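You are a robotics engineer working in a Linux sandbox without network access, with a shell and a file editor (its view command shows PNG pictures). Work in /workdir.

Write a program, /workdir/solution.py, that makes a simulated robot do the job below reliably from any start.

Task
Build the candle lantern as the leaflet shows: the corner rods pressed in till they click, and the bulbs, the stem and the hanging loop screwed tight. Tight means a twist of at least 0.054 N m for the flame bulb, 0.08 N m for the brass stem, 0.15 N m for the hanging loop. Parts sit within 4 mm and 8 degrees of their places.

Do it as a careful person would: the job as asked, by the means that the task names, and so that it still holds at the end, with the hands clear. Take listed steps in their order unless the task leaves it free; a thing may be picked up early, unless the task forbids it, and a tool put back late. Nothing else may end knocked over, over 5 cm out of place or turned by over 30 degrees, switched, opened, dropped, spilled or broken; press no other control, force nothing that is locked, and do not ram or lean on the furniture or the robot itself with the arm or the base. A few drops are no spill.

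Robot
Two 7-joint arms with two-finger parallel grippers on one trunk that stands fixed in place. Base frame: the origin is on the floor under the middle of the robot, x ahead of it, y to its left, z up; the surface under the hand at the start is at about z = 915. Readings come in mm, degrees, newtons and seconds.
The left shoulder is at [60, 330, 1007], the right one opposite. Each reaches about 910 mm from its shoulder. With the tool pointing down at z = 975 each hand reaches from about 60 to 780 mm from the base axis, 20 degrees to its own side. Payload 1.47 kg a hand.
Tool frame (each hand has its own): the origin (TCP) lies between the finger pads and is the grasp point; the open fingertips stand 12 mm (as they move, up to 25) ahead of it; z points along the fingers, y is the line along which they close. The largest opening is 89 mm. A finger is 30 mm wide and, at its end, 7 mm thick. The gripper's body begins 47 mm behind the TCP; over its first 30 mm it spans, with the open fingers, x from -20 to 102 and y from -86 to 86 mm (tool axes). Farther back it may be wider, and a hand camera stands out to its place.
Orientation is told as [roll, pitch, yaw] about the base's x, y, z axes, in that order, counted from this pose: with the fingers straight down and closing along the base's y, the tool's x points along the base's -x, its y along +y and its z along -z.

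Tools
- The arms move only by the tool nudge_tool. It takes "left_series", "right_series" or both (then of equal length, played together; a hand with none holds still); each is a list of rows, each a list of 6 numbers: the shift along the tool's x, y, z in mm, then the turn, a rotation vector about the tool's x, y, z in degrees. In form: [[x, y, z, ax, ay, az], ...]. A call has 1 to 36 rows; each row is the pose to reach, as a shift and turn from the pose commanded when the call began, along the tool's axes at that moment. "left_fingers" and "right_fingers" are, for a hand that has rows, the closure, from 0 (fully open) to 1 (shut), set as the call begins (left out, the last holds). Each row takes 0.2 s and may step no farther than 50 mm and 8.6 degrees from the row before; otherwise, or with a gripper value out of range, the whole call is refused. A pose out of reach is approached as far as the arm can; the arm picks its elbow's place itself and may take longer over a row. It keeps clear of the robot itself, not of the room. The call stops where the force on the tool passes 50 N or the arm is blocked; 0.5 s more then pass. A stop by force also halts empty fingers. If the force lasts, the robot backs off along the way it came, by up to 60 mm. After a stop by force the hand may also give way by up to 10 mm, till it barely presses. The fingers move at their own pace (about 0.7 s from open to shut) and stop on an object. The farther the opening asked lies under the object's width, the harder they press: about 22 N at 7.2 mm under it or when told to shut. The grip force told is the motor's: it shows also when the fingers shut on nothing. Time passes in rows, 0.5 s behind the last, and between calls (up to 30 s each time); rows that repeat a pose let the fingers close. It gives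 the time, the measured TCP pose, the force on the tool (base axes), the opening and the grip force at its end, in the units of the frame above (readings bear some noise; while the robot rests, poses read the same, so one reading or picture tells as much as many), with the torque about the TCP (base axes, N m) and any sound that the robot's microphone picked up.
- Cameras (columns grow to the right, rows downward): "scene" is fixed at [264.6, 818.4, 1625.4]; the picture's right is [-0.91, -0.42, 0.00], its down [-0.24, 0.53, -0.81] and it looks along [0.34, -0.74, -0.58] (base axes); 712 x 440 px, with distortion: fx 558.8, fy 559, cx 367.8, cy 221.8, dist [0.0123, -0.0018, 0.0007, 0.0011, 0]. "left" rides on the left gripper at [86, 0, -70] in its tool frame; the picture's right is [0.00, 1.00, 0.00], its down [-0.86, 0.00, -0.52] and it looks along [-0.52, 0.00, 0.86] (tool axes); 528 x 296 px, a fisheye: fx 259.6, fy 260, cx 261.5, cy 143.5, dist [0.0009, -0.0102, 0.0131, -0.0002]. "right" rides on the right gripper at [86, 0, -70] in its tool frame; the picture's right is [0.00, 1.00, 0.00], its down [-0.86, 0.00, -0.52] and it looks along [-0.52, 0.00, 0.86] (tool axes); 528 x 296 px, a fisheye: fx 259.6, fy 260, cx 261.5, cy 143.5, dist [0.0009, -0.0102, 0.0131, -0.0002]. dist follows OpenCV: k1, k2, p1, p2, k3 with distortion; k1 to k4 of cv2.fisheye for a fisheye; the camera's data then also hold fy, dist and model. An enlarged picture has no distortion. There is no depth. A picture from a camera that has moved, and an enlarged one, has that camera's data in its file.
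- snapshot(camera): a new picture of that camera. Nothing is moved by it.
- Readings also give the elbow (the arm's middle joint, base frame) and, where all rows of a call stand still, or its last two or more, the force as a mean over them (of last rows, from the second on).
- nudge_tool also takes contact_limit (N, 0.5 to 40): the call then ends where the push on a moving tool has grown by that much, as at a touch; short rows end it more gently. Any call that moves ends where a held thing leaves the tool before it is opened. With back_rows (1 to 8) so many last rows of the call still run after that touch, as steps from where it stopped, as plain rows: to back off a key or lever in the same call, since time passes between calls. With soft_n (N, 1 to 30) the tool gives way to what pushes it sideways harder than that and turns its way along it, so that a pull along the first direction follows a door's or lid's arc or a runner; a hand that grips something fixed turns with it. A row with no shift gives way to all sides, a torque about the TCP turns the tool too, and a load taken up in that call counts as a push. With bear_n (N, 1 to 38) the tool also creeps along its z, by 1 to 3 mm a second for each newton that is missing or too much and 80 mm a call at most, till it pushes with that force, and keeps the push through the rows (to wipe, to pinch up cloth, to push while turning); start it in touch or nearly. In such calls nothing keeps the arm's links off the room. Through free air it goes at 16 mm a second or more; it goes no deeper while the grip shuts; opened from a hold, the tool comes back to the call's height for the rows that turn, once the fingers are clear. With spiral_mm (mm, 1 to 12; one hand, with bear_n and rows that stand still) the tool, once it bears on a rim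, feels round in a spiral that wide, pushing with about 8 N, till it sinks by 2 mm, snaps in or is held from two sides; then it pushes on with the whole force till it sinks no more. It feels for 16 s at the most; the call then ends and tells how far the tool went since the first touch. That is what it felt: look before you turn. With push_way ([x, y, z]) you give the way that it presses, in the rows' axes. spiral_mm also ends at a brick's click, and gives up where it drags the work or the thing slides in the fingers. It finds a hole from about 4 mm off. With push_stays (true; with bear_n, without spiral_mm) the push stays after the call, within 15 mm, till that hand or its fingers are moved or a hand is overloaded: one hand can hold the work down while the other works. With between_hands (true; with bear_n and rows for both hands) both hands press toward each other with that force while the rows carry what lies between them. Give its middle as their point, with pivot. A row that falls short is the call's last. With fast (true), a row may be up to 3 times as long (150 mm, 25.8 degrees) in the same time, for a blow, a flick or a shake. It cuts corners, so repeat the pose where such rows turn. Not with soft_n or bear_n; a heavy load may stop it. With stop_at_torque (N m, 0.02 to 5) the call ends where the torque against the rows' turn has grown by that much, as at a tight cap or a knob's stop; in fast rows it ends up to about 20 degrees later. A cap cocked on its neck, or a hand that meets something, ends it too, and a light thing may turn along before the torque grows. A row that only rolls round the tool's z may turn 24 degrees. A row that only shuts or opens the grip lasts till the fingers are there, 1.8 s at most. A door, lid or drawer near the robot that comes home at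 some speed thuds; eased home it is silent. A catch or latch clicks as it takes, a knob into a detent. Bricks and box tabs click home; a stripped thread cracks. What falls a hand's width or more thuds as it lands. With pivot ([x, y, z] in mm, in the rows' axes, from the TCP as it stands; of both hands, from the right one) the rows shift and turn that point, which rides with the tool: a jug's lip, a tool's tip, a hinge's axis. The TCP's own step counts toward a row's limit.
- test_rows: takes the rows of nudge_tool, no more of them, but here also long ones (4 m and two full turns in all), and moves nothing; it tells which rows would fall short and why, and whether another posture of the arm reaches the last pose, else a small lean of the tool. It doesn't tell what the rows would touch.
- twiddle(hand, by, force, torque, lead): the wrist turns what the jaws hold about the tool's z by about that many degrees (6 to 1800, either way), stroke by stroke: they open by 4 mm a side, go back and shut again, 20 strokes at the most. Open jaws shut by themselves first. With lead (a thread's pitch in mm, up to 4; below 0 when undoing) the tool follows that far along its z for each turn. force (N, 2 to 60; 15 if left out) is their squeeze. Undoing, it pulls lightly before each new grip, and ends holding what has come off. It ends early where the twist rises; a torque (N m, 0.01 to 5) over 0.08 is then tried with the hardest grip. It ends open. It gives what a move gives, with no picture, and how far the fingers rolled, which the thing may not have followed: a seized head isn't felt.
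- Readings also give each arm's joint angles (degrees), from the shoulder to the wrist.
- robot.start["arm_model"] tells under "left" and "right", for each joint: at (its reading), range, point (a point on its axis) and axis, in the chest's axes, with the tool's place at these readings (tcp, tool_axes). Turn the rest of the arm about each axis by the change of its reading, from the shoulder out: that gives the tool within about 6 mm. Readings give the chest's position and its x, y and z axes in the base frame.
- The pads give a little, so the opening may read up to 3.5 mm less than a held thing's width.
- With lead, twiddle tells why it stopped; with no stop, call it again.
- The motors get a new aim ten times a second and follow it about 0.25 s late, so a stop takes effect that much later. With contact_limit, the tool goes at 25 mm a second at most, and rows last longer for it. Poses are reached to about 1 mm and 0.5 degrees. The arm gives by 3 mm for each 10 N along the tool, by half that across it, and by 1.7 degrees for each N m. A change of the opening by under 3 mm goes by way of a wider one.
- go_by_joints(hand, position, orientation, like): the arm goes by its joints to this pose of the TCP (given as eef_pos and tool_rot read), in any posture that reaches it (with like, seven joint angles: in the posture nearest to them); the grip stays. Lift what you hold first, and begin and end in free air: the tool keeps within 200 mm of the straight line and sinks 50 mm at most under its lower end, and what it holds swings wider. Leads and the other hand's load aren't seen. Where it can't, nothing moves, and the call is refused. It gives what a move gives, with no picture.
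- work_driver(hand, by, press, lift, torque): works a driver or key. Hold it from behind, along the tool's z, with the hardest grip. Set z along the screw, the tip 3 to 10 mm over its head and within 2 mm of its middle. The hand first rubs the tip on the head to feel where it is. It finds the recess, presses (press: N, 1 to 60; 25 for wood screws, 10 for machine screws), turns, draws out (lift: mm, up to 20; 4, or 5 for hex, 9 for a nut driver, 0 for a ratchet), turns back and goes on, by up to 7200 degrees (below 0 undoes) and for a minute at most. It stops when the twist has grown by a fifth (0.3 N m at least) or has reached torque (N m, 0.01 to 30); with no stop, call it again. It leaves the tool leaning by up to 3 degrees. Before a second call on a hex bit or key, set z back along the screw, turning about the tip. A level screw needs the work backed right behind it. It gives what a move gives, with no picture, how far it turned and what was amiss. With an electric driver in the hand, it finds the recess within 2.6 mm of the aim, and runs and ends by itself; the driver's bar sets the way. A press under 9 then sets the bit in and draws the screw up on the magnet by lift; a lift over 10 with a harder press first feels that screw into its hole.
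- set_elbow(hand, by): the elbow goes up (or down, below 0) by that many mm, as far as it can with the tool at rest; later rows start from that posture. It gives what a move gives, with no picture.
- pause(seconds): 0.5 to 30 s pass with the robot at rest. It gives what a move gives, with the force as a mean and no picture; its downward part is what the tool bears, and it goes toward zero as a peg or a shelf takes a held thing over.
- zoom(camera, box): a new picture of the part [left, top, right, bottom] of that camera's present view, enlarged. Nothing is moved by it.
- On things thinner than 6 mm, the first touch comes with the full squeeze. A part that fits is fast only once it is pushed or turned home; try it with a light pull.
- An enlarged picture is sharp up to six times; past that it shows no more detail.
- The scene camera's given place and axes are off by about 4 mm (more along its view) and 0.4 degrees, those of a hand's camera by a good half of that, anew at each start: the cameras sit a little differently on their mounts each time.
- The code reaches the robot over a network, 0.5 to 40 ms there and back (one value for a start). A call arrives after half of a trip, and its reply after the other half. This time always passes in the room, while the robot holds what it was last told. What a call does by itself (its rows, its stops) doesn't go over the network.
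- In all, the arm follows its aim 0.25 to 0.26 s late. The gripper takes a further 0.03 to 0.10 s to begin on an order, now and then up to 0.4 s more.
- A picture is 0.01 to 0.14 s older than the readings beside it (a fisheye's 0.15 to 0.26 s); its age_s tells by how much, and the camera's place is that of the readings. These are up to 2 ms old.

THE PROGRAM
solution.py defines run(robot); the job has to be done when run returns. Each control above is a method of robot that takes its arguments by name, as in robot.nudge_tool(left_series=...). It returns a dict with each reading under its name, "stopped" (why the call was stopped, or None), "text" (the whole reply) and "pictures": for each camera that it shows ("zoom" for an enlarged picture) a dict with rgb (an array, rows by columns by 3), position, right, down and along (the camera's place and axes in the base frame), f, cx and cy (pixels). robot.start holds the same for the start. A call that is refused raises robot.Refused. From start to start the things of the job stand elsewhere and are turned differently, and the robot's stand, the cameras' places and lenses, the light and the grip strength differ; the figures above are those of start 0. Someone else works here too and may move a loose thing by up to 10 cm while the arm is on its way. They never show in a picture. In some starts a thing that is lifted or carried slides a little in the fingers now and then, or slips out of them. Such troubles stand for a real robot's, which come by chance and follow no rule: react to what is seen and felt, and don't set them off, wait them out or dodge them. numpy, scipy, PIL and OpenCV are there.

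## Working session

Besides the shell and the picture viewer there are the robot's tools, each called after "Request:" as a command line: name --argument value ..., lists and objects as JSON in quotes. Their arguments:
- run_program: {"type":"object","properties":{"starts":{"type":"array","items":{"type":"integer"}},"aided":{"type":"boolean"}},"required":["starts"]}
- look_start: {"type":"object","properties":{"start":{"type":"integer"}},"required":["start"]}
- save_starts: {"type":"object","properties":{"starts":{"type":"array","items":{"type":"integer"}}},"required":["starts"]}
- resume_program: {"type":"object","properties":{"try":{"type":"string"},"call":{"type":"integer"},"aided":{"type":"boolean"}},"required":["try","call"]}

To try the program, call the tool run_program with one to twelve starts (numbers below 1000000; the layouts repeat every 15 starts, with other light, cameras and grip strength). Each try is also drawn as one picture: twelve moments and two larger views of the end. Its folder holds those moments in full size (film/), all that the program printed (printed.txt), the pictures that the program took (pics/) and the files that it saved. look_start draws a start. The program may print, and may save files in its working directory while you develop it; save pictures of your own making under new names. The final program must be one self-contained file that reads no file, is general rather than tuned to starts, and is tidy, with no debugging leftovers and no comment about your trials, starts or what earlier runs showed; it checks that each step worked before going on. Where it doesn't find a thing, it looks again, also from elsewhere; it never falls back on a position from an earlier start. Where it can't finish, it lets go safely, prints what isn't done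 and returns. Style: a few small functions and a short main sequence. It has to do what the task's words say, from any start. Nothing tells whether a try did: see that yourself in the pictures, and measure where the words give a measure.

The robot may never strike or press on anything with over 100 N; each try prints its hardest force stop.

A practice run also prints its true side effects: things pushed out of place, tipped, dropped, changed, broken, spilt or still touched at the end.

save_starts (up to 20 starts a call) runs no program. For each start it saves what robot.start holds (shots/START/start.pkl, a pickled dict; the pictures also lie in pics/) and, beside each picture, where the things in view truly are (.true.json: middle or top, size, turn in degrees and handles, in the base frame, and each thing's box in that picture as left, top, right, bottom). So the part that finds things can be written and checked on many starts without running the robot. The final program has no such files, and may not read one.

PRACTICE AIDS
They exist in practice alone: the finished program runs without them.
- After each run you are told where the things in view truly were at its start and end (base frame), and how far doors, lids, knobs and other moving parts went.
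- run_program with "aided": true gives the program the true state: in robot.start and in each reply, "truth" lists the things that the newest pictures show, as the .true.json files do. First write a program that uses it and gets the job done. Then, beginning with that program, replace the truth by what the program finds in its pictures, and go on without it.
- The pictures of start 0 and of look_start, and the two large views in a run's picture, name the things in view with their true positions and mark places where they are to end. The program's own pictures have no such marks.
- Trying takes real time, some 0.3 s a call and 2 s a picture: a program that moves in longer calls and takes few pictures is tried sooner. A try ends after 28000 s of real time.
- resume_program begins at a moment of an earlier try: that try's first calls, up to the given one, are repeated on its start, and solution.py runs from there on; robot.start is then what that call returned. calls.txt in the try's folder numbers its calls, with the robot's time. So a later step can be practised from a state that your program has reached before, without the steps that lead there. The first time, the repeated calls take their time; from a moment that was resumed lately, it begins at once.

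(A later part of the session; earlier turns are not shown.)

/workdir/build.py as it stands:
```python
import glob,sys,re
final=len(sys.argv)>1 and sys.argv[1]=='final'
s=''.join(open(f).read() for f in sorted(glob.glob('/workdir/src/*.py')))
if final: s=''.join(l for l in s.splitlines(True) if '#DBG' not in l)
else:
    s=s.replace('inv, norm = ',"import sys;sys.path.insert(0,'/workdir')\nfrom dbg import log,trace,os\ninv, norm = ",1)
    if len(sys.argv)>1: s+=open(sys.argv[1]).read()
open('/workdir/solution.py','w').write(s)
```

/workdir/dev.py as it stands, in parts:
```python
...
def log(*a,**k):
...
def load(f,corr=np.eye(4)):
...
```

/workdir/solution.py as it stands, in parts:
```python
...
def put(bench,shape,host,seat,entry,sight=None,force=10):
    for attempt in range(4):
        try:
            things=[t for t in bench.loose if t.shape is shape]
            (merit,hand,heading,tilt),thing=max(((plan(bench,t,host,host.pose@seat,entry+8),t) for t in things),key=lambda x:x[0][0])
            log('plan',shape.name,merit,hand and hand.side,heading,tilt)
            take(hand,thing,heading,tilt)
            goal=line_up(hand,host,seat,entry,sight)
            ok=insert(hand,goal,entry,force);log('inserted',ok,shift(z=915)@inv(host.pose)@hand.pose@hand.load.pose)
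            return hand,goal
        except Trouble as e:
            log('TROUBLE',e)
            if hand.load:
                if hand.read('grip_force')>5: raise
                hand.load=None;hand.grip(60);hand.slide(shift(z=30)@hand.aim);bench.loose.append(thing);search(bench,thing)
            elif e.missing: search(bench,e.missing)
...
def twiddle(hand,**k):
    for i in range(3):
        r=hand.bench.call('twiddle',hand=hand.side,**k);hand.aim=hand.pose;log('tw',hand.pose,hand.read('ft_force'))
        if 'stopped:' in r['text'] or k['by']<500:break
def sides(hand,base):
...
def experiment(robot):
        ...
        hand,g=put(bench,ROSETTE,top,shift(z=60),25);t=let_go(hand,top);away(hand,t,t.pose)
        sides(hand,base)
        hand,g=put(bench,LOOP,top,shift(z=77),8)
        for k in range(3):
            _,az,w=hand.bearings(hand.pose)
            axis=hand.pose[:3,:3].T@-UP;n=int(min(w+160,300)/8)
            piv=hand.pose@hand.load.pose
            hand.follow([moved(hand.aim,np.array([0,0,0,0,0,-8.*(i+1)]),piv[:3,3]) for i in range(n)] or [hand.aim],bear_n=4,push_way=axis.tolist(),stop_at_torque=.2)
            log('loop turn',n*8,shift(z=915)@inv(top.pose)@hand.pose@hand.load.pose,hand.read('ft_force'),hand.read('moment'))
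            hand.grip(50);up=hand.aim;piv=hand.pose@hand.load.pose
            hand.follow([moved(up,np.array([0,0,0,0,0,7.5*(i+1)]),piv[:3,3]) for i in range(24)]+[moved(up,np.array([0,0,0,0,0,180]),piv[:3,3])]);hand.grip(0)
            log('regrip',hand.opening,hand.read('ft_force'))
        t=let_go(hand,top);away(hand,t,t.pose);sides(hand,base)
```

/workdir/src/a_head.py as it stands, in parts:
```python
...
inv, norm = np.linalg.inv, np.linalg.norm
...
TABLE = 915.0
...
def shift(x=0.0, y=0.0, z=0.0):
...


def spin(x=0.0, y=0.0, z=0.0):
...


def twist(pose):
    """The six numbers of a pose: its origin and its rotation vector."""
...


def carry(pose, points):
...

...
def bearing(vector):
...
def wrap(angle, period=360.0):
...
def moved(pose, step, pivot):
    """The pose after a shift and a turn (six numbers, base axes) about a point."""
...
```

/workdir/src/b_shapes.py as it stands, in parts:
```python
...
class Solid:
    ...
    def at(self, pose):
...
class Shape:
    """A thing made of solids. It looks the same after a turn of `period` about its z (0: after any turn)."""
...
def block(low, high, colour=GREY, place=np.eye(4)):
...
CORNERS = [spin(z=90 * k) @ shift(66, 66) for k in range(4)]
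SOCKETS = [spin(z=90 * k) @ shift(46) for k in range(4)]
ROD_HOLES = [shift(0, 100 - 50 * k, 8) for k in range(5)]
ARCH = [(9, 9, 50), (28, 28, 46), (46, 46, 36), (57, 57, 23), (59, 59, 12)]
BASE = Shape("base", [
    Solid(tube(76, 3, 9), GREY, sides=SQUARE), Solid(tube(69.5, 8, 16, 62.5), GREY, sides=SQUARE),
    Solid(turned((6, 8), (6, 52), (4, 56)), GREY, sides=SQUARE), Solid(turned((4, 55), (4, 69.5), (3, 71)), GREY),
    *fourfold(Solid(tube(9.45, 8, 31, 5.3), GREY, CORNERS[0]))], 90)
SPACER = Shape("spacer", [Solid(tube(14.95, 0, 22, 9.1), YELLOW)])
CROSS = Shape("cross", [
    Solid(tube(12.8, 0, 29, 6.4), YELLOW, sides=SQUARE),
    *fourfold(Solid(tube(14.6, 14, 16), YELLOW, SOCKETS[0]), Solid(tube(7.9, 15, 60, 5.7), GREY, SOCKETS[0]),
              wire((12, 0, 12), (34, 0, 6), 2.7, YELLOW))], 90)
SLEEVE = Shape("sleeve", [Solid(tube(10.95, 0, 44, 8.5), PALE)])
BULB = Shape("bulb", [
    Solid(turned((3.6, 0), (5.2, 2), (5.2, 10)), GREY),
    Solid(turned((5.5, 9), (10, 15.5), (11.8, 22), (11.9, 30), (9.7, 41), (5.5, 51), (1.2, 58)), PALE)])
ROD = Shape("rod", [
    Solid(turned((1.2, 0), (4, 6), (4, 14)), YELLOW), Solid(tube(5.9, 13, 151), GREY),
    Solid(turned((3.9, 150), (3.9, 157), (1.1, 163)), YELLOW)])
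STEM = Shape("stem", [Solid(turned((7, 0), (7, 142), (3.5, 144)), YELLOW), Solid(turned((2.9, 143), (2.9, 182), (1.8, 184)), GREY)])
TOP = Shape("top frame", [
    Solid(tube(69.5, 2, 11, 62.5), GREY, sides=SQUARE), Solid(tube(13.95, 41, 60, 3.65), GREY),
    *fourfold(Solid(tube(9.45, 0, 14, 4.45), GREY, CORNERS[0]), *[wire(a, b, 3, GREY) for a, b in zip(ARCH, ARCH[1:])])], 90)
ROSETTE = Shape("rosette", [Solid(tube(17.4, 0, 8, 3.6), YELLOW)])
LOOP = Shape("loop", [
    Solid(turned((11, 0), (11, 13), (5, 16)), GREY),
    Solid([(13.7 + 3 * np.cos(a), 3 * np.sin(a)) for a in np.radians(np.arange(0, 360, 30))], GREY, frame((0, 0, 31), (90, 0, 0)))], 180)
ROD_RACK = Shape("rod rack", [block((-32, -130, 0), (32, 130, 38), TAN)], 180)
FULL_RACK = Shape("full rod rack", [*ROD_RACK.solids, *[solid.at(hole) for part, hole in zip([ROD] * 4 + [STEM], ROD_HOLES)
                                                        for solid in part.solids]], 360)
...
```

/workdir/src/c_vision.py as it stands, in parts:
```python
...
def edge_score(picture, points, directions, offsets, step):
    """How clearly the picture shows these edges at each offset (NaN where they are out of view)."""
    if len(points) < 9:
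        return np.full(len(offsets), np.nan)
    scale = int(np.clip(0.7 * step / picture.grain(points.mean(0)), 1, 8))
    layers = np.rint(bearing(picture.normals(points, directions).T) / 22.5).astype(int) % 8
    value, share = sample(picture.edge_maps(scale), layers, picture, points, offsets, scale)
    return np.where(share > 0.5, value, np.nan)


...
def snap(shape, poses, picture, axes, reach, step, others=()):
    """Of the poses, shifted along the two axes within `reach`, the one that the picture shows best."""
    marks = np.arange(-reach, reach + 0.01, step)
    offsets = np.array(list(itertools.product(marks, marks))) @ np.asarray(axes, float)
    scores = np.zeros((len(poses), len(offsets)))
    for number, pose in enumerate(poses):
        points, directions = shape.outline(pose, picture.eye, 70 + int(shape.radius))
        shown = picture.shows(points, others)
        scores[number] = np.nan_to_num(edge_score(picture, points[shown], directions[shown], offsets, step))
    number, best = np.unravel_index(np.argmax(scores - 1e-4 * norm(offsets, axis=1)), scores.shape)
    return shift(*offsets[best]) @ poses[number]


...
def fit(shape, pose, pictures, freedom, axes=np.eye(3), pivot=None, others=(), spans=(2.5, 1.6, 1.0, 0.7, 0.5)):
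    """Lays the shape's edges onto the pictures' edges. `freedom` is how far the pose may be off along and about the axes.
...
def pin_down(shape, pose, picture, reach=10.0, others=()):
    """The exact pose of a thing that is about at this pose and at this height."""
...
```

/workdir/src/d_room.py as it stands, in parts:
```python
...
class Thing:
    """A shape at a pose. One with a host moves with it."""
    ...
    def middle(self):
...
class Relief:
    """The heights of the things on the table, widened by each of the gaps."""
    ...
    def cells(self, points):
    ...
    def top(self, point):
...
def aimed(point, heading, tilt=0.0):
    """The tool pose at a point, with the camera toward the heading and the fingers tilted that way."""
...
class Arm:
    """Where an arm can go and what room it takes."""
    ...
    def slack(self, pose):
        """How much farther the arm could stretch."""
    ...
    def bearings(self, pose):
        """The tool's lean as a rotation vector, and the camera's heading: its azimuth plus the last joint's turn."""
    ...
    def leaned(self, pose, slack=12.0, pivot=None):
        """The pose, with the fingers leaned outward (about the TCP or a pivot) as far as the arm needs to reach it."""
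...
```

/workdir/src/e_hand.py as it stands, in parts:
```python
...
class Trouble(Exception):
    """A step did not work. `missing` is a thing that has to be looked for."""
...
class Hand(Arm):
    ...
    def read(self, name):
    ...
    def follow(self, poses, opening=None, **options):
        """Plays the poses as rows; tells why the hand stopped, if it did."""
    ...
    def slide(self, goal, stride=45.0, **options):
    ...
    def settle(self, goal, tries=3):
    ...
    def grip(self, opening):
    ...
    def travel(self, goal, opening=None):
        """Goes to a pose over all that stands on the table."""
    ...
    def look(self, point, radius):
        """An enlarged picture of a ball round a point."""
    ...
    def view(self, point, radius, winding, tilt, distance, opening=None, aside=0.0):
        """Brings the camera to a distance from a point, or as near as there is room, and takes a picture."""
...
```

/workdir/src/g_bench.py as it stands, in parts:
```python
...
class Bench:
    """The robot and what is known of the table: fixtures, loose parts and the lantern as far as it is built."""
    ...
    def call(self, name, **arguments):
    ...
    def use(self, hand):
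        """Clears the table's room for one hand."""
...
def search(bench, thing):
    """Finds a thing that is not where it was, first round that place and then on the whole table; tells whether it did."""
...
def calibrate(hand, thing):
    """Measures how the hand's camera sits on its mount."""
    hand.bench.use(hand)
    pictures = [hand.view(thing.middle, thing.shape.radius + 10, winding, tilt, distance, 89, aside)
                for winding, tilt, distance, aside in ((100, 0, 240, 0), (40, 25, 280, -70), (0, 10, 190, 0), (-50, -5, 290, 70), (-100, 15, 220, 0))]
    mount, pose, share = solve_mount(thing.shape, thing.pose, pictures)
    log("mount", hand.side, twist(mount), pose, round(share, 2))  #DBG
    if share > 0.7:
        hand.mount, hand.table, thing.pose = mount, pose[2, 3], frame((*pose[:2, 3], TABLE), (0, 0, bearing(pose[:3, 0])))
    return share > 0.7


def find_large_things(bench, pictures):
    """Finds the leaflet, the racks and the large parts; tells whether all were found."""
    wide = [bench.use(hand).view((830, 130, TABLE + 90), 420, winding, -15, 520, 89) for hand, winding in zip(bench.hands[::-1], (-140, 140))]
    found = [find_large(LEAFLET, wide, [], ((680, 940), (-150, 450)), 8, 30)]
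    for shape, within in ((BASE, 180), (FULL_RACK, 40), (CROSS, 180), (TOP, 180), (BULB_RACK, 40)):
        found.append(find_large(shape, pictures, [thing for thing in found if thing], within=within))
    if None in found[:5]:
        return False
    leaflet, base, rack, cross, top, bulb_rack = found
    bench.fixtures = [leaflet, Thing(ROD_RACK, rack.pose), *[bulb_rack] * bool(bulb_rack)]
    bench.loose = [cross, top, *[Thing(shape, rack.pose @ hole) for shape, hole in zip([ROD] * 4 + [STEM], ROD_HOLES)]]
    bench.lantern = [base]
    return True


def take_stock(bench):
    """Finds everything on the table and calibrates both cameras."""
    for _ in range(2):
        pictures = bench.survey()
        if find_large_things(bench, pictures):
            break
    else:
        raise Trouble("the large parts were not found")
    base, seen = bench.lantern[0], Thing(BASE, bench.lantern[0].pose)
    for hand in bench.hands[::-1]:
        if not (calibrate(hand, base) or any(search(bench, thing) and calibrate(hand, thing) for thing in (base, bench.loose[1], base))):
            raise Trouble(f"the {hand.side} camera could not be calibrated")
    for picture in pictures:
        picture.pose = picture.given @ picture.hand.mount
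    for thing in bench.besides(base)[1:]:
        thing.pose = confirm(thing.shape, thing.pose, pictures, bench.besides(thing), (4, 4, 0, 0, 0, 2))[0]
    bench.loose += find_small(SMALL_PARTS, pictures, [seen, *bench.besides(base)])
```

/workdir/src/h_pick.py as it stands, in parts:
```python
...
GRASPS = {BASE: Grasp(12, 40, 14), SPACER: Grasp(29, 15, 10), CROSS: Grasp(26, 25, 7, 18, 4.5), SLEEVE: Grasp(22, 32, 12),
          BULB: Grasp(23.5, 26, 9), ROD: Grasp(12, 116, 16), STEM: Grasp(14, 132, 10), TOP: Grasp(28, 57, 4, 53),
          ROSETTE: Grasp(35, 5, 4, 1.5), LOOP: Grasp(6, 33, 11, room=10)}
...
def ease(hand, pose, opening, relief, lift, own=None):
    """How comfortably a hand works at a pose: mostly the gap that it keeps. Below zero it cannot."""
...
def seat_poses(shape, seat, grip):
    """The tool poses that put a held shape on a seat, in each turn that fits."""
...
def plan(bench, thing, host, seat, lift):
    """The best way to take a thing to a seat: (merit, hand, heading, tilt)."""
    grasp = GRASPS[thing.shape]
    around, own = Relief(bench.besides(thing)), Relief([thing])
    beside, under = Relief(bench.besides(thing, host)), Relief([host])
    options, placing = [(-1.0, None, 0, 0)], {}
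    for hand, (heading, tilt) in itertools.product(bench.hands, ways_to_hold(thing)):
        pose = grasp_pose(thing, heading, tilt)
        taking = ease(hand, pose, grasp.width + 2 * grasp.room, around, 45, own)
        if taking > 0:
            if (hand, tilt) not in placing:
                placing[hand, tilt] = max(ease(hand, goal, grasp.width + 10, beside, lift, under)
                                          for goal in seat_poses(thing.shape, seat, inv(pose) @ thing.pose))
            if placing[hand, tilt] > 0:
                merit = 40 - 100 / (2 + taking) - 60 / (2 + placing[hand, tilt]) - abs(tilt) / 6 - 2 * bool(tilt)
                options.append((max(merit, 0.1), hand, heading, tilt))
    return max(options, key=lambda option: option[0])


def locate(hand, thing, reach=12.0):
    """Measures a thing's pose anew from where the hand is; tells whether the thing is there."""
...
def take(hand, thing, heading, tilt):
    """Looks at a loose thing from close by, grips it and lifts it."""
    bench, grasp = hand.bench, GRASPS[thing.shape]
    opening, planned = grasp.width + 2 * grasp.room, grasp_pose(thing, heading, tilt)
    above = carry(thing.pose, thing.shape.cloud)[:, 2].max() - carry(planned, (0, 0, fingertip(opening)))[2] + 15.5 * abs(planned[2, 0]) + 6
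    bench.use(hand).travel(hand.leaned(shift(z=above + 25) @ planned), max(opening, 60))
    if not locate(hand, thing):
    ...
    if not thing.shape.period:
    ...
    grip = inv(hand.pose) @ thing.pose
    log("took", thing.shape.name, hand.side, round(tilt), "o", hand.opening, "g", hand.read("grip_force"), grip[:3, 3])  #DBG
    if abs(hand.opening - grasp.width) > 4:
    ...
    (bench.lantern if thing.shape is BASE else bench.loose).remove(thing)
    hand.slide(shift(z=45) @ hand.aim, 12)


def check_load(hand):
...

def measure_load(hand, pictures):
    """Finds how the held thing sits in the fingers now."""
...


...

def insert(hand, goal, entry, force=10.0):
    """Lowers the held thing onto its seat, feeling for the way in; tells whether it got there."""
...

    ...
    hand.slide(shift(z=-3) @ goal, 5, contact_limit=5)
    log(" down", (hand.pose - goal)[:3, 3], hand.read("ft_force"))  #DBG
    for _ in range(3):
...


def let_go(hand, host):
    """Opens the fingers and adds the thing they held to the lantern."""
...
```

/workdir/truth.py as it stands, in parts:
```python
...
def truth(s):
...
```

```bash
cd /workdir && python3 - <<'E'
s=open('src/g_bench.py').read()
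s=s.replace("share > 0.7","share > 0.5")
s=s.replace('''    bench.fixtures = [leaflet, Thing(ROD_RACK, rack.pose), *[bulb_rack] * bool(bulb_rack)]''',
'''    fence = Thing(FENCE, shift(0, max(cross.middle[1], top.middle[1]) + 170, TABLE))
    bench.fixtures = [leaflet, fence, Thing(ROD_RACK, rack.pose), *[bulb_rack] * bool(bulb_rack)]''')
s=s.replace("for thing in bench.besides(base)[1:]:","for thing in bench.besides(base)[2:]:")
open('src/g_bench.py','w').write(s)
s=open('src/b_shapes.py').read()
s=s.replace("ROD_HOLES = [shift(0, 100 - 50 * k, 8) for k in range(5)]","ROD_HOLES = [shift(0, 100 - 50 * k, 7.5) for k in range(5)]")
s+='''
FENCE = Shape("far end of the table, with the kitchen things", [block((280, 0, 0), (900, 60, 230))])
'''
open('src/b_shapes.py','w').write(s)

s=open('src/h_pick.py').read()
old=s[s.index("def measure_load("):s.index("def insert(")]
new='''def measure_load(hand, picture):
    """Finds how the held thing sits in the fingers now."""
    shape, axes = hand.load.shape, hand.pose[:3, :3]
    held = hand.pose @ hand.load.pose
    waist = carry(held, (0, 0, GRASPS[shape].waist))
    pose = snap(shape, [held], picture, axes.T[1:2], 3, 0.5)
    pose, share = fit(shape, pose, [picture], (1, 1, 0.7, 0.7, 1, 0.7), axes, waist)
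    if share < 0.7:
        swung = [moved(pose, np.r_[0, 0, 0, angle * axes[:, 1]], waist) for angle in np.arange(-12, 12.1, 1.5)]
        slid = fit(shape, snap(shape, swung, picture, axes.T[::2], 10, 1), [picture], (4, 1, 4, 0.7, 4, 0.7), axes, waist)
        log(" slid?", round(share, 2), round(slid[1], 2), np.r_[axes.T @ (carry(slid[0], (0, 0, GRASPS[shape].waist)) - waist), axes.T @ twist(slid[0] @ inv(held))[3:]])  #DBG
        pose, share = slid if slid[1] > share + 0.15 else (pose, share)
    log("load", shape.name, np.r_[axes.T @ (carry(pose, (0, 0, GRASPS[shape].waist)) - waist), axes.T @ twist(pose @ inv(held))[3:]], round(share, 2), show=(picture, [(shape, pose)]))  #DBG
    hand.load.pose = inv(hand.pose) @ pose


def ensemble(host, things):
    """One shape for a host with the parts that sit on it."""
    parts = [solid.at(thing.seat) for thing in things if thing.host is host for solid in thing.shape.solids]
    return Shape(host.shape.name, host.shape.solids + parts, host.shape.period)


def locate_host(hand, host, point, pictures=()):
    """Measures the pose of the lantern's base or cross anew, from a picture round a point."""
    sight = ensemble(host, hand.bench.lantern)
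    others = [thing for thing in hand.bench.lantern if host not in (thing, thing.host)]
    others += [(hand.load.shape, hand.pose @ hand.load.pose)] if hand.load else []
    picture = hand.look(point, host.shape.radius * 0.85)
    pose, _ = pin_down(sight, host.pose, picture, 7, others)
    pose, share = fit(sight, pose, [picture, *pictures], (3, 3, 1.5, 0.3, 0.3, 2), others=others)
    log("host", sight.name, pose, round(share, 2), twist(inv(host.pose) @ pose), show=(picture, [(sight, pose)], others))  #DBG
    if share < 0.4:
        raise Trouble(f"the {host.shape.name} is not where it was", host.root)
    host.pose = pose


def line_up(hand, host, seat, entry):
    """Carries the held thing over its seat on the host, looks at both, and gives the tool pose that seats it."""
    bench, shape = hand.bench, hand.load.shape
    beside, under = Relief(bench.besides(host)), Relief([host])
    goal = max(seat_poses(shape, host.pose @ seat, hand.load.pose), key=lambda pose: ease(hand, pose, hand.opening + 10, beside, entry + 8, under))
    seat = inv(host.pose) @ goal @ hand.load.pose
    check_load(hand)
    hand.travel(hand.leaned(shift(z=entry + 22) @ goal, 4))
    check_load(hand)
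    picture = hand.look(carry(hand.pose @ hand.load.pose, shape.middle), shape.radius + 12)
    measure_load(hand, picture)
    locate_host(hand, host, carry(host.pose @ seat, (0, 0, entry)), [picture])
    target = host.pose @ seat
    if not shape.period:
        target = target @ spin(z=bearing((inv(target) @ hand.pose @ hand.load.pose)[:3, 0]))
    return target @ inv(hand.load.pose)


'''
s=s.replace(old,new)
old=s[s.index("def let_go("):]
new='''def let_go(hand, host, seat):
    """Opens the fingers, counts the thing they held as built in, and draws the hand back."""
    thing = Thing(hand.load.shape, host.pose @ seat, host)
    hand.bench.lantern.append(thing)
    hand.load = None
    hand.grip(GRASPS[thing.shape].width + 10)
    back_off(hand)
    return thing


def back_off(hand):
    hand.slide(hand.leaned(shift(z=50) @ hand.aim, 4), 20)
'''
s=s.replace(old,new)
s=s.replace('''    hand.slide(shift(z=45) @ hand.aim, 12)''','''    hand.slide(hand.leaned(shift(z=45) @ hand.aim, 4), 12)''')
open('src/h_pick.py','w').write(s)
s=open('src/c_vision.py').read()
s=s.replace('''shifted along the two axes within `reach`''','''shifted along the axes within `reach`''').replace("itertools.product(marks, marks)","itertools.product(marks, repeat=len(axes))")
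open('src/c_vision.py','w').write(s)
E
cat > src/i_steps.py <<'E'


# ---------------------------------------------------------------- the steps

def site_cost(bench, pose):
    """How far a place for the base is from where the arms work best."""
    left, right = (norm((pose[:3, 3] - hand.shoulder)[:2]) for hand in bench.hands)
    return 3 * max(min(left, right) - 520, 0) + max(right - 560, 0) + 0.5 * max(left - 560, 0)


def best_site(bench, base):
    """A free place on the table for the base, as handy as can be."""
    relief, rim = Relief(bench.besides(base)), BASE.cloud[BASE.cloud[:, 2] < 9] + (0, 0, 2)
    sites = [shift(x, y, TABLE) for x, y in itertools.product(range(390, 640, 5), range(-200, 400, 5))]
    for site in sorted(sites, key=lambda site: site_cost(bench, site) + 0.1 * norm((site - base.pose)[:2, 3])):
        for turn in sorted(range(-45, 45, 9), key=abs):
            pose = site @ spin(z=bearing(base.pose[:3, 0]) + turn)
            points = carry(pose, rim)
            if points[:, 0].min() > 310 and relief.layers[4][relief.cells(points)].max() < TABLE:
                return pose
    return base.pose


def place_base(bench):
    """Sets the base where an upright hand can reach the top of the finished lantern."""
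    base = bench.lantern[0]
    site = best_site(bench, base)
    log("site", base.pose, site, site_cost(bench, base.pose), site_cost(bench, site))  #DBG
    if min(norm((base.pose[:3, 3] - hand.shoulder)[:2]) for hand in bench.hands) < 530 or site is base.pose:
        return
    _, hand, heading, tilt = plan(bench, base, None, site, 60)
    take(hand, base, heading, tilt)
    relief = Relief(bench.things)
    goal = max(seat_poses(BASE, shift(z=hand.table - TABLE) @ site, hand.load.pose), key=lambda pose: ease(hand, pose, 30, relief, 60))
    hand.travel(shift(z=30) @ goal)
    check_load(hand)
    hand.slide(shift(z=-8) @ goal, 4, contact_limit=12)
    log("base down", hand.pose @ hand.load.pose, hand.read("ft_force"))  #DBG
    base.pose, hand.load = site, None
    bench.lantern.append(base)
    hand.grip(30)
    back_off(hand)
    if not locate(hand, base):
        raise Trouble("the base is not where it was put", base)
E
python3 - <<'E'
s=open('/workdir/src/h_pick.py').read()
s=s.replace("beside, under = Relief(bench.besides(thing, host)), Relief([host])\n    options","beside, under = Relief(bench.besides(thing, host)), Relief([host] if host else [])\n    options")
open('/workdir/src/h_pick.py','w').write(s)
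E
cat > x1.py <<'E'

def put(bench,shape,host,seat,entry,force=10):
    hand=None
    for attempt in range(4):
        try:
            if not (hand and hand.load):
                things=[t for t in bench.loose if t.shape is shape]
                (merit,hand,heading,tilt),thing=max(((plan(bench,t,host,host.pose@seat,entry+8),t) for t in things),key=lambda x:x[0][0])
                log('plan',shape.name,merit,hand and hand.side,heading,tilt)
                take(hand,thing,heading,tilt)
            goal=line_up(hand,host,seat,entry)
            ok=insert(hand,goal,entry,force);log('inserted',ok,shift(z=915)@inv(host.pose)@hand.pose@hand.load.pose)
            return hand,goal
        except Trouble as e:
            log('TROUBLE',e)
            if hand.load:
                if hand.read('grip_force')>5: raise
                thing.pose=shift(*hand.pose[:2,3],915);hand.load=None;hand.grip(60);hand.slide(shift(z=30)@hand.aim);bench.loose.append(thing);search(bench,thing)
            elif e.missing: search(bench,e.missing)
def check(hand,thing):
    pic=hand.look(thing.middle,thing.shape.radius+30);oth=hand.bench.besides(thing)
    p,sh=fit(thing.shape,thing.pose,[pic],(3,3,3,2,2,3),others=oth);log('check',thing.shape.name,twist(inv(thing.pose)@p),sh,show=(pic,[(thing.shape,p)],oth))
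def upright(hand,point,opening,heading=None):
    h2=max(hand.bench.hands,key=lambda h:min(h.slack(aimed(point,0)),60)+10*(h is hand));hand=hand.bench.use(h2)
    g=aimed(point,bearing(point-hand.shoulder) if heading is None else heading);hand.travel(hand.leaned(shift(z=65)@g,4),opening)
    return hand,g
def twiddle(hand,**k):
    for i in range(3):
        r=hand.bench.call('twiddle',hand=hand.side,**k);hand.aim=hand.pose;log('tw',hand.pose,hand.read('ft_force'))
        if 'stopped:' in r['text'] or k['by']<500:break
def sides(hand,base):
    for w in (-70,60):
        pic=hand.view(carry(base.pose,(0,0,170)),110,w,-25,260,89);log('side',show=(pic,[tuple(t) for t in hand.bench.lantern],hand.bench.lantern))
def run(robot):
    try: experiment(robot)
    except Exception as e:
        import traceback;log('CRASH',traceback.format_exc());print(repr(e)[:150])
def experiment(robot):
    bench=Bench(robot);start=int(os.getcwd().split('start')[-1])
    take_stock(bench);base=bench.lantern[0]
    place_base(bench)
    hand,g=put(bench,SPACER,base,shift(z=9),62);let_go(hand,base,shift(z=9))
    hand,g=put(bench,CROSS,base,shift(z=31),40);cross=let_go(hand,base,shift(z=31))
    for c in CORNERS:
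        hand,g=put(bench,ROD,base,c@shift(z=15.5),15.5,13)
        hand.follow([hand.aim]*5,bear_n=13,push_way=(-g[2,:3]).tolist());log('press',shift(z=915)@inv(base.pose)@hand.pose@hand.load.pose,hand.read('ft_force'))
        t=let_go(hand,base,c@shift(z=15.5))
    hand,g=put(bench,STEM,base,shift(z=66),5);t=let_go(hand,base,shift(z=66));check(hand,t)
    hand,g=upright(hand,carry(t.pose,(0,0,128)),34)
    locate_host(hand,base,carry(t.pose,(0,0,140)));check(hand,t)
    g[:3,3]=carry(t.pose,(0,0,128));hand.settle(shift(z=50)@g);hand.slide(g,5,contact_limit=5);hand.settle(g)
    twiddle(hand,by=1440,force=20,torque=0.16,lead=1.5)
    if start%2:
        for tq in (.25,.35): log('torque',tq);twiddle(hand,by=60,force=20,torque=tq,lead=1.5)
    t.pose=base.pose@shift(z=60);back_off(hand);check(hand,t)
    sides(hand,base)
    hand,g=put(bench,TOP,base,shift(z=166.5),38);top=let_go(hand,base,shift(z=166.5));check(hand,top)
    hand,g=put(bench,ROSETTE,base,shift(z=226.5),18);t=let_go(hand,base,shift(z=226.5));check(hand,t)
    sides(hand,base)
    hand,g=put(bench,LOOP,base,shift(z=240),5)
    t=let_go(hand,base,inv(base.pose)@hand.pose@hand.load.pose);check(hand,t)
    p=carry(t.pose,(0,0,46));hd=bearing(t.pose[:3,0])
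    hand,g=upright(hand,p,40);az=bearing(p-hand.shoulder);hd=az+wrap(hd-az-70,180)+70;g=aimed(p,hd)
    hand.travel(hand.leaned(shift(z=45)@g,4),50);hand.slide(g,5,contact_limit=5);hand.settle(g)
    for k in range(7):
        hand.grip(0);log('grip',hand.opening,hand.read('ft_force'),hand.bearings(hand.pose)[2])
        tq=(.2,.3)[start%2];a=hand.aim
        stop=hand.follow([a@spin(z=10.*(i+1)) for i in range(18)],bear_n=3,stop_at_torque=tq)
        log('loop turn',stop,twist(inv(a)@hand.pose),hand.read('ft_force'),hand.read('moment'))
        if stop:break
        hand.grip(50);up=hand.aim
        hand.follow([up@spin(z=-20.*(i+1)) for i in range(9)]+[up@spin(z=-180)])
    hand.grip(50);back_off(hand);sides(hand,base)
E
python3 build.py x1.py && python3 - <<'E'
from dev import *
from truth import truth
N={'base':BASE,'bulb':BULB,'sleeve':SLEEVE,'spacer':SPACER,'cross':CROSS,'top':TOP,'ros':ROSETTE}
class B:
    def besides(s,*t):return [x for x in s.things if x not in t]
for s in range(15):
    T=sorted(set(truth(s)+truth(s+15)));b=B();b.hands=[Arm((60,330,1007)),Arm((60,-330,1007))]
    b.things=[Thing(N[n],shift(x,y,915)@spin(z=yaw)) for n,x,y,z,yaw,t in T if n in N]
    b.things=[t for i,t in enumerate(b.things) if not any(u.shape is t.shape and norm(u.middle-t.middle)<4 for u in b.things[:i])]
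    r=[t for t in T if t[0]=='rod'];r.sort(key=lambda t:t[2]);b.things.append(Thing(FULL_RACK,shift(r[0][1],r[0][2],915)@spin(z=r[0][4]+180)))
    base=[t for t in b.things if t.shape is BASE][0]
    t0=time.time();st=best_site(b,base);log(s,base.pose,st,[norm((st[:3,3]-h.shoulder)[:2]) for h in b.hands],time.time()-t0)
E
```

```text
0 <600.0,50.0,0.0 y-171.0 l0.0> <540.0,130.0,0.0 y-144.0 l0.0> [520 664.8] 1.07
1 <616.0,57.0,0.0 y82.0 l0.0> <390.0,135.0,0.0 y91.0 l0.0> [383.3 570.2] 0.46
2 <519.0,131.0,0.0 y-144.0 l0.0> <455.0,65.0,0.0 y-144.0 l0.0> [475.7 558.6] 0.13
3 <654.0,-26.0,0.0 y67.0 l0.0> <440.0,80.0,0.0 y40.0 l0.0> [454.9 559] 0.29
4 <522.0,114.0,0.0 y168.0 l0.0> <465.0,55.0,0.0 y168.0 l0.0> [489.5 558.8] 0.12
5 <530.0,119.0,0.0 y-89.0 l0.0> <450.0,110.0,0.0 y-107.0 l0.0> [447.8 588] 0.5
6 <542.0,40.0,0.0 y-89.0 l0.0> <485.0,35.0,0.0 y-89.0 l0.0> [517.3 560.2] 0.12
7 <622.0,30.0,0.0 y-80.0 l0.0> <505.0,45.0,0.0 y-53.0 l0.0> [528.4 581.9] 0.68
8 <624.0,222.0,0.0 y85.0 l0.0> <400.0,40.0,0.0 y85.0 l0.0> [446.9 502.5] 0.24
9 <579.0,-24.0,0.0 y-102.0 l0.0> <475.0,-20.0,0.0 y-120.0 l0.0> [542.9 518] 0.12
10 <625.0,37.0,0.0 y-73.0 l0.0> <410.0,-135.0,0.0 y-109.0 l0.0> [582 400.7] 0.49
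11 <455.0,135.0,0.0 y80.0 l0.0> <430.0,90.0,0.0 y62.0 l0.0> [441 559.7] 0.12
12 <514.0,94.0,0.0 y-102.0 l0.0> <470.0,50.0,0.0 y-102.0 l0.0> [496.5 559] 0.12
13 <521.0,26.0,0.0 y-91.0 l0.0> <485.0,35.0,0.0 y-91.0 l0.0> [517.3 560.2] 0.12
14 <550.0,71.0,0.0 y-92.0 l0.0> <485.0,35.0,0.0 y-92.0 l0.0> [517.3 560.2] 0.12
```

```bash
cd /workdir && sed -i 's/(0,0,128)/(0,0,147)/g; s/hand.settle(shift(z=50)@g);hand.slide(g,5/hand.settle(hand.leaned(shift(z=60)@g,4));hand.slide(shift(z=30)@g,10);hand.slide(g,5/' x1.py && python3 build.py x1.py && python3 -c "import solution"
```

```text
(no output)
```

Request:
run_program --starts '[2,4,5,11,12,0,3,9]' --aided true

```text
start 2: the program ran to its end; ended at 668 s after 342 calls; force stops 0; side effects: none; picture: runs/019_start2/film.png
truly, at the start (base frame, mm): lantern base middle [519.0, 131.0, 951.0], turned -144.0 degrees; brass spacer middle [744.0, 132.0, 926.0], turned 3.0 degrees; candle arm cross middle [662.0, 366.0, 945.0], turned 106.0 degrees; candle sleeve middle [758.0, -232.0, 937.0], turned -38.0 degrees; candle sleeve middle [667.0, 17.0, 937.0], turned 95.0 degrees; candle sleeve middle [770.0, -67.0, 937.0], turned -154.0 degrees; candle sleeve middle [355.0, -178.0, 937.0], turned -127.0 degrees; arched top frame middle [464.0, 378.0, 945.0], turned -74.0 degrees; brass rosette middle [686.0, 168.0, 919.0], turned -82.0 degrees; flame bulb middle [369.0, 8.0, 944.0], turned -75.0 degrees; corner rod middle [646.0, -83.0, 1004.0], turned 168.0 degrees; flame bulb middle [326.0, 167.0, 944.0], turned 143.0 degrees; corner rod middle [635.0, -132.0, 1004.0], turned 168.0 degrees; flame bulb middle [330.0, -93.0, 944.0], turned -63.0 degrees; corner rod middle [625.0, -181.0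, 1004.0], turned 168.0 degrees; flame bulb middle [502.0, -170.0, 944.0], turned 97.0 degrees
truly, at the end (base frame, mm): lantern base middle [519.0, 131.0, 951.0], turned -144.0 degrees; brass spacer middle [518.0, 130.0, 935.0], turned -33.0 degrees; candle arm cross middle [519.0, 131.0, 976.0], turned 36.0 degrees; candle sleeve middle [758.0, -232.0, 937.0], turned -38.0 degrees; candle sleeve middle [667.0, 17.0, 937.0], turned 95.0 degrees; candle sleeve middle [770.0, -67.0, 937.0], turned -154.0 degrees; candle sleeve middle [355.0, -178.0, 937.0], turned -127.0 degrees; arched top frame middle [520.0, 130.0, 1111.0], turned -143.0 degrees; brass rosette middle [519.0, 130.0, 1145.0], turned -90.0 degrees; flame bulb middle [369.0, 8.0, 944.0], turned -75.0 degrees; corner rod middle [533.0, 223.0, 1012.0], turned -103.0 degrees; flame bulb middle [326.0, 167.0, 944.0], turned 143.0 degrees; corner rod middle [611.0, 117.0, 1012.0], turned -155.0 degrees; flame bulb middle [330.0, -93.0, 944.0], turned -63.0 degrees; corner rod middle [427.0, 144.0, 1012.0], turned 171.0 degrees; flame bulb middle [502.0, -170.0, 944.0], turned 97.0 degrees

start 4: the program ran to its end; ended at 633 s after 337 calls; force stops 0; side effects: none; picture: runs/019_start4/film.png
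truly, at the start (base frame, mm): lantern base middle [522.0, 114.0, 951.0], turned 168.0 degrees; brass spacer middle [604.0, 253.0, 926.0], turned -86.0 degrees; candle arm cross middle [614.0, 398.0, 945.0], turned -88.0 degrees; candle sleeve middle [482.0, 259.0, 937.0], turned -160.0 degrees; candle sleeve middle [346.0, -27.0, 937.0], turned -31.0 degrees; candle sleeve middle [371.0, 95.0, 937.0], turned -177.0 degrees; candle sleeve middle [754.0, -180.0, 937.0], turned -163.0 degrees; arched top frame middle [420.0, 412.0, 945.0], turned -140.0 degrees; brass rosette middle [332.0, 218.0, 919.0], turned 140.0 degrees; flame bulb middle [713.0, 78.0, 944.0], turned -175.0 degrees; corner rod middle [631.0, -53.0, 1004.0], turned 180.0 degrees; flame bulb middle [305.0, 97.0, 944.0], turned 147.0 degrees; corner rod middle [630.0, -103.0, 1004.0], turned 180.0 degrees; flame bulb middle [324.0, -113.0, 944.0], turned 94.0 degrees; corner rod middle [630.0, -153.0, 1004.0], turned 180.0 degrees; flame bulb middle [529.0, -105.0, 944.0], turned 23.0 degrees
truly, at the end (base frame, mm): lantern base middle [523.0, 114.0, 951.0], turned 168.0 degrees; brass spacer middle [524.0, 113.0, 935.0], turned 176.0 degrees; candle arm cross middle [522.0, 114.0, 976.0], turned -102.0 degrees; candle sleeve middle [482.0, 259.0, 937.0], turned -160.0 degrees; candle sleeve middle [346.0, -27.0, 937.0], turned -31.0 degrees; candle sleeve middle [371.0, 95.0, 937.0], turned -177.0 degrees; candle sleeve middle [754.0, -180.0, 937.0], turned -163.0 degrees; arched top frame middle [523.0, 113.0, 1111.0], turned 168.0 degrees; brass rosette middle [522.0, 114.0, 1145.0], turned 131.0 degrees; flame bulb middle [713.0, 78.0, 944.0], turned -175.0 degrees; corner rod middle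 [601.0, 165.0, 1012.0], turned -148.0 degrees; flame bulb middle [305.0, 97.0, 944.0], turned 147.0 degrees; corner rod middle [574.0, 36.0, 1012.0], turned -164.0 degrees; flame bulb middle [324.0, -113.0, 944.0], turned 94.0 degrees; corner rod middle [471.0, 192.0, 1012.0], turned 148.0 degrees; flame bulb middle [529.0, -105.0, 944.0], turned 23.0 degrees

start 5: the program ran to its end; ended at 637 s after 306 calls; force stops 0; side effects: none; picture: runs/019_start5/film.png
truly, at the start (base frame, mm): lantern base middle [530.0, 119.0, 951.0], turned -89.0 degrees; brass spacer middle [669.0, 151.0, 926.0], turned 139.0 degrees; candle arm cross middle [670.0, 373.0, 945.0], turned 10.0 degrees; candle sleeve middle [390.0, -265.0, 937.0], turned -44.0 degrees; candle sleeve middle [482.0, -118.0, 937.0], turned 132.0 degrees; candle sleeve middle [704.0, 42.0, 937.0], turned 100.0 degrees; candle sleeve middle [328.0, -197.0, 937.0], turned -96.0 degrees; arched top frame middle [501.0, 368.0, 945.0], turned 93.0 degrees; brass rosette middle [362.0, 188.0, 919.0], turned 143.0 degrees; flame bulb middle [385.0, 251.0, 944.0], turned -154.0 degrees; corner rod middle [599.0, -36.0, 1004.0], turned -171.0 degrees; flame bulb middle [532.0, -224.0, 944.0], turned -25.0 degrees; corner rod middle [607.0, -85.0, 1004.0], turned -171.0 degrees; flame bulb middle [418.0, 14.0, 944.0], turned -64.0 degrees; corner rod middle [615.0, -135.0, 1004.0], turned -171.0 degrees; flame bulb middle [328.0, -6.0, 944.0], turned -101.0 degrees
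truly, at the end (base frame, mm): lantern base middle [529.0, 118.0, 951.0], turned -90.0 degrees; brass spacer middle [530.0, 118.0, 935.0], turned 154.0 degrees; candle arm cross middle [529.0, 118.0, 976.0], turned 0.0 degrees; candle sleeve middle [390.0, -265.0, 937.0], turned -44.0 degrees; candle sleeve middle [482.0, -118.0, 937.0], turned 132.0 degrees; candle sleeve middle [704.0, 42.0, 937.0], turned 100.0 degrees; candle sleeve middle [328.0, -197.0, 937.0], turned -96.0 degrees; arched top frame middle [529.0, 118.0, 1111.0], turned 90.0 degrees; brass rosette middle [529.0, 118.0, 1145.0], turned 174.0 degrees; flame bulb middle [385.0, 251.0, 944.0], turned -154.0 degrees; corner rod middle [595.0, 185.0, 1012.0], turned -151.0 degrees; flame bulb middle [532.0, -224.0, 944.0], turned -25.0 degrees; corner rod middle [463.0, 184.0, 1012.0], turned 166.0 degrees; flame bulb middle [418.0, 14.0, 944.0], turned -64.0 degrees; corner rod middle [596.0, 53.0, 1012.0], turned -137.0 degrees; flame bulb middle [328.0, -6.0, 944.0], turned -101.0 degrees

start 11: the program ran to its end; ended at 644 s after 330 calls; force stops 0; side effects: none; picture: runs/019_start11/film.png
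truly, at the start (base frame, mm): lantern base middle [455.0, 135.0, 951.0], turned 80.0 degrees; brass spacer middle [671.0, 159.0, 926.0], turned -173.0 degrees; candle arm cross middle [661.0, 357.0, 945.0], turned -2.0 degrees; candle sleeve middle [347.0, 4.0, 937.0], turned 71.0 degrees; candle sleeve middle [499.0, 6.0, 937.0], turned 12.0 degrees; candle sleeve middle [578.0, 102.0, 937.0], turned 97.0 degrees; candle sleeve middle [475.0, -255.0, 937.0], turned 162.0 degrees; arched top frame middle [471.0, 398.0, 945.0], turned 165.0 degrees; brass rosette middle [744.0, 128.0, 919.0], turned -133.0 degrees; flame bulb middle [326.0, -89.0, 944.0], turned -9.0 degrees; corner rod middle [658.0, -15.0, 1004.0], turned 162.0 degrees; flame bulb middle [682.0, 212.0, 944.0], turned 170.0 degrees; corner rod middle [642.0, -62.0, 1004.0], turned 162.0 degrees; flame bulb middle [332.0, -205.0, 944.0], turned 58.0 degrees; corner rod middle [627.0, -110.0, 1004.0], turned 162.0 degrees; flame bulb middle [514.0, -91.0, 944.0], turned 177.0 degrees
truly, at the end (base frame, mm): lantern base middle [455.0, 135.0, 951.0], turned 80.0 degrees; brass spacer middle [456.0, 135.0, 935.0], turned 162.0 degrees; candle arm cross middle [454.0, 135.0, 976.0], turned -10.0 degrees; candle sleeve middle [347.0, 4.0, 937.0], turned 71.0 degrees; candle sleeve middle [499.0, 6.0, 937.0], turned 12.0 degrees; candle sleeve middle [578.0, 102.0, 937.0], turned 97.0 degrees; candle sleeve middle [475.0, -255.0, 937.0], turned 162.0 degrees; arched top frame middle [455.0, 135.0, 1111.0], turned 170.0 degrees; brass rosette middle [455.0, 135.0, 1145.0], turned -113.0 degrees; flame bulb middle [326.0, -89.0, 944.0], turned -9.0 degrees; corner rod middle [531.0, 188.0, 1012.0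], turned -161.0 degrees; flame bulb middle [682.0, 212.0, 944.0], turned 170.0 degrees; corner rod middle [508.0, 58.0, 1012.0], turned 178.0 degrees; flame bulb middle [332.0, -205.0, 944.0], turned 58.0 degrees; corner rod middle [402.0, 211.0, 1012.0], turned -176.0 degrees; flame bulb middle [514.0, -91.0, 944.0], turned 177.0 degrees

start 12: the program ran to its end; ended at 615 s after 321 calls; force stops 0; side effects: none; picture: runs/019_start12/film.png
truly, at the start (base frame, mm): lantern base middle [514.0, 94.0, 951.0], turned -102.0 degrees; brass spacer middle [603.0, 231.0, 926.0], turned -118.0 degrees; candle arm cross middle [659.0, 379.0, 945.0], turned 70.0 degrees; candle sleeve middle [355.0, -264.0, 937.0], turned 145.0 degrees; candle sleeve middle [344.0, 144.0, 937.0], turned 84.0 degrees; candle sleeve middle [732.0, 88.0, 937.0], turned 10.0 degrees; candle sleeve middle [518.0, -258.0, 937.0], turned 84.0 degrees; arched top frame middle [405.0, 339.0, 945.0], turned -163.0 degrees; brass rosette middle [539.0, 229.0, 919.0], turned 166.0 degrees; flame bulb middle [513.0, -323.0, 944.0], turned -161.0 degrees; corner rod middle [626.0, -44.0, 1004.0], turned 179.0 degrees; flame bulb middle [333.0, -35.0, 944.0], turned 141.0 degrees; corner rod middle [625.0, -93.0, 1004.0], turned 179.0 degrees; flame bulb middle [521.0, -181.0, 944.0], turned 66.0 degrees; corner rod middle [623.0, -143.0, 1004.0], turned 179.0 degrees; flame bulb middle [512.0, -127.0, 944.0], turned 67.0 degrees
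truly, at the end (base frame, mm): lantern base middle [514.0, 94.0, 951.0], turned -102.0 degrees; brass spacer middle [513.0, 95.0, 935.0], turned 161.0 degrees; candle arm cross middle [514.0, 95.0, 976.0], turned -12.0 degrees; candle sleeve middle [355.0, -264.0, 937.0], turned 145.0 degrees; candle sleeve middle [344.0, 144.0, 937.0], turned 84.0 degrees; candle sleeve middle [732.0, 88.0, 937.0], turned 10.0 degrees; candle sleeve middle [518.0, -258.0, 937.0], turned 84.0 degrees; arched top frame middle [514.0, 94.0, 1111.0], turned 168.0 degrees; brass rosette middle [514.0, 94.0, 1145.0], turned 168.0 degrees; flame bulb middle [513.0, -323.0, 944.0], turned -161.0 degrees; corner rod middle [592.0, 145.0, 1012.0], turned -160.0 degrees; flame bulb middle [333.0, -35.0, 944.0], turned 141.0 degrees; corner rod middle [565.0, 16.0, 1012.0], turned -179.0 degrees; flame bulb middle [521.0, -181.0, 944.0], turned 66.0 degrees; corner rod middle [463.0, 173.0, 1012.0], turned 172.0 degrees; flame bulb middle [512.0, -127.0, 944.0], turned 67.0 degrees

start 0: the program ran to its end; ended at 444 s after 257 calls; force stops 0; side effects: none; picture: runs/019_start0/film.png
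truly, at the start (base frame, mm): lantern base middle [600.0, 50.0, 951.0], turned -171.0 degrees; brass spacer middle [586.0, 245.0, 926.0], turned 155.0 degrees; candle arm cross middle [676.0, 362.0, 945.0], turned 72.0 degrees; candle sleeve middle [344.0, 124.0, 937.0], turned -101.0 degrees; candle sleeve middle [754.0, -149.0, 937.0], turned 163.0 degrees; candle sleeve middle [324.0, -123.0, 937.0], turned 28.0 degrees; candle sleeve middle [534.0, -293.0, 937.0], turned -87.0 degrees; arched top frame middle [440.0, 296.0, 945.0], turned -89.0 degrees; brass rosette middle [385.0, 61.0, 919.0], turned 153.0 degrees; flame bulb middle [389.0, 66.0, 934.0], turned 35.0 degrees; corner rod middle [596.0, -131.0, 1004.0], turned -174.0 degrees; flame bulb middle [491.0, -214.0, 944.0], turned -177.0 degrees; corner rod middle [601.0, -180.0, 1004.0], turned -174.0 degrees; flame bulb middle [413.0, -68.0, 944.0], turned -41.0 degrees; corner rod middle [606.0, -230.0, 1004.0], turned -174.0 degrees; flame bulb middle [469.0, 49.0, 944.0], turned -50.0 degrees
truly, at the end (base frame, mm): lantern base middle [535.0, 125.0, 951.0], turned 126.0 degrees; brass spacer middle [536.0, 126.0, 935.0], turned 72.0 degrees; candle arm cross middle [535.0, 126.0, 976.0], turned 36.0 degrees; candle sleeve middle [344.0, 124.0, 937.0], turned -101.0 degrees; candle sleeve middle [754.0, -149.0, 937.0], turned 163.0 degrees; candle sleeve middle [324.0, -123.0, 937.0], turned 28.0 degrees; candle sleeve middle [534.0, -293.0, 937.0], turned -87.0 degrees; arched top frame middle [535.0, 125.0, 1111.0], turned -144.0 degrees; brass rosette middle [385.0, 61.0, 919.0], turned 153.0 degrees; flame bulb middle [389.0, 66.0, 934.0], turned 35.0 degrees; corner rod middle [549.0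, 218.0, 1012.0], turned -145.0 degrees; flame bulb middle [491.0, -214.0, 944.0], turned -177.0 degrees; corner rod middle [442.0, 139.0, 1012.0], turned 178.0 degrees; flame bulb middle [413.0, -68.0, 944.0], turned -41.0 degrees; corner rod middle [520.0, 33.0, 1012.0], turned 164.0 degrees; flame bulb middle [471.0, -8.0, 926.0], turned 167.0 degrees
ValueError('max() iterable argument is empty')

start 3: the program ran to its end; ended at 603 s after 289 calls; force stops 0; side effects: none; picture: runs/019_start3/film.png
truly, at the start (base frame, mm): lantern base middle [654.0, -26.0, 951.0], turned 67.0 degrees; brass spacer middle [506.0, 0.0, 926.0], turned 11.0 degrees; candle arm cross middle [664.0, 307.0, 945.0], turned -131.0 degrees; candle sleeve middle [698.0, -260.0, 937.0], turned -114.0 degrees; candle sleeve middle [403.0, -69.0, 937.0], turned -74.0 degrees; candle sleeve middle [520.0, -183.0, 937.0], turned 13.0 degrees; candle sleeve middle [331.0, -244.0, 937.0], turned -7.0 degrees; arched top frame middle [455.0, 290.0, 945.0], turned -99.0 degrees; brass rosette middle [518.0, -83.0, 919.0], turned 173.0 degrees; flame bulb middle [336.0, -364.0, 926.0], turned -79.0 degrees; corner rod middle [592.0, -205.0, 1004.0], turned 180.0 degrees; flame bulb middle [513.0, -264.0, 944.0], turned 168.0 degrees; corner rod middle [592.0, -255.0, 1004.0], turned 180.0 degrees; flame bulb middle [501.0, -369.0, 944.0], turned -60.0 degrees; corner rod middle [592.0, -305.0, 1004.0], turned 180.0 degrees; flame bulb middle [368.0, -162.0, 944.0], turned -81.0 degrees
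truly, at the end (base frame, mm): lantern base middle [431.0, 81.0, 951.0], turned 32.0 degrees; brass spacer middle [432.0, 80.0, 935.0], turned 9.0 degrees; candle arm cross middle [432.0, 81.0, 976.0], turned -148.0 degrees; candle sleeve middle [698.0, -260.0, 937.0], turned -114.0 degrees; candle sleeve middle [403.0, -69.0, 937.0], turned -74.0 degrees; candle sleeve middle [520.0, -183.0, 937.0], turned 13.0 degrees; candle sleeve middle [331.0, -244.0, 937.0], turned -7.0 degrees; arched top frame middle [432.0, 81.0, 1111.0], turned -148.0 degrees; brass rosette middle [432.0, 81.0, 1145.0], turned -169.0 degrees; flame bulb middle [336.0, -364.0, 926.0], turned -79.0 degrees; corner rod middle [522.0, 59.0, 1012.0], turned 160.0 degrees; flame bulb middle [513.0, -264.0, 944.0], turned 168.0 degrees; corner rod middle [453.0, 172.0, 1012.0], turned 166.0 degrees; flame bulb middle [501.0, -369.0, 944.0], turned -60.0 degrees; corner rod middle [341.0, 102.0, 1012.0], turned -76.0 degrees; flame bulb middle [368.0, -162.0, 944.0], turned -81.0 degrees
AttributeError("'NoneType' object has no attribute 'bench'")

start 9: the program ran to its end; ended at 621 s after 330 calls; force stops 0; side effects: none; picture: runs/019_start9/film.png
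truly, at the start (base frame, mm): lantern base middle [579.0, -24.0, 951.0], turned -102.0 degrees; brass spacer middle [662.0, 141.0, 926.0], turned -27.0 degrees; candle arm cross middle [666.0, 260.0, 945.0], turned -75.0 degrees; candle sleeve middle [350.0, -245.0, 937.0], turned 68.0 degrees; candle sleeve middle [551.0, -327.0, 937.0], turned -145.0 degrees; candle sleeve middle [430.0, -110.0, 937.0], turned -114.0 degrees; candle sleeve middle [342.0, -400.0, 937.0], turned 151.0 degrees; arched top frame middle [451.0, 268.0, 945.0], turned -151.0 degrees; brass rosette middle [358.0, -84.0, 919.0], turned -165.0 degrees; flame bulb middle [742.0, 39.0, 944.0], turned 72.0 degrees; corner rod middle [688.0, -165.0, 1004.0], turned 169.0 degrees; flame bulb middle [495.0, -362.0, 944.0], turned 28.0 degrees; corner rod middle [678.0, -214.0, 1004.0], turned 169.0 degrees; flame bulb middle [497.0, 122.0, 944.0], turned 25.0 degrees; corner rod middle [669.0, -264.0, 1004.0], turned 169.0 degrees; flame bulb middle [562.0, -238.0, 944.0], turned -63.0 degrees
truly, at the end (base frame, mm): lantern base middle [475.0, -20.0, 951.0], turned -120.0 degrees; brass spacer middle [475.0, -21.0, 935.0], turned -25.0 degrees; candle arm cross middle [475.0, -20.0, 976.0], turned -120.0 degrees; candle sleeve middle [350.0, -245.0, 937.0], turned 68.0 degrees; candle sleeve middle [551.0, -327.0, 937.0], turned -145.0 degrees; candle sleeve middle [430.0, -110.0, 937.0], turned -114.0 degrees; candle sleeve middle [342.0, -400.0, 937.0], turned 151.0 degrees; arched top frame middle [476.0, -21.0, 1111.0], turned 150.0 degrees; brass rosette middle [364.0, -81.0, 919.0], turned -158.0 degrees; flame bulb middle [742.0, 39.0, 944.0], turned 72.0 degrees; corner rod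 middle [500.0, -110.0, 1012.0], turned -163.0 degrees; flame bulb middle [495.0, -362.0, 944.0], turned 28.0 degrees; corner rod middle [385.0, -45.0, 1012.0], turned 164.0 degrees; flame bulb middle [497.0, 122.0, 944.0], turned 25.0 degrees; corner rod middle [451.0, 70.0, 1012.0], turned 162.0 degrees; flame bulb middle [562.0, -238.0, 944.0], turned -63.0 degrees
TypeError('cannot unpack non-iterable NoneType object')
```

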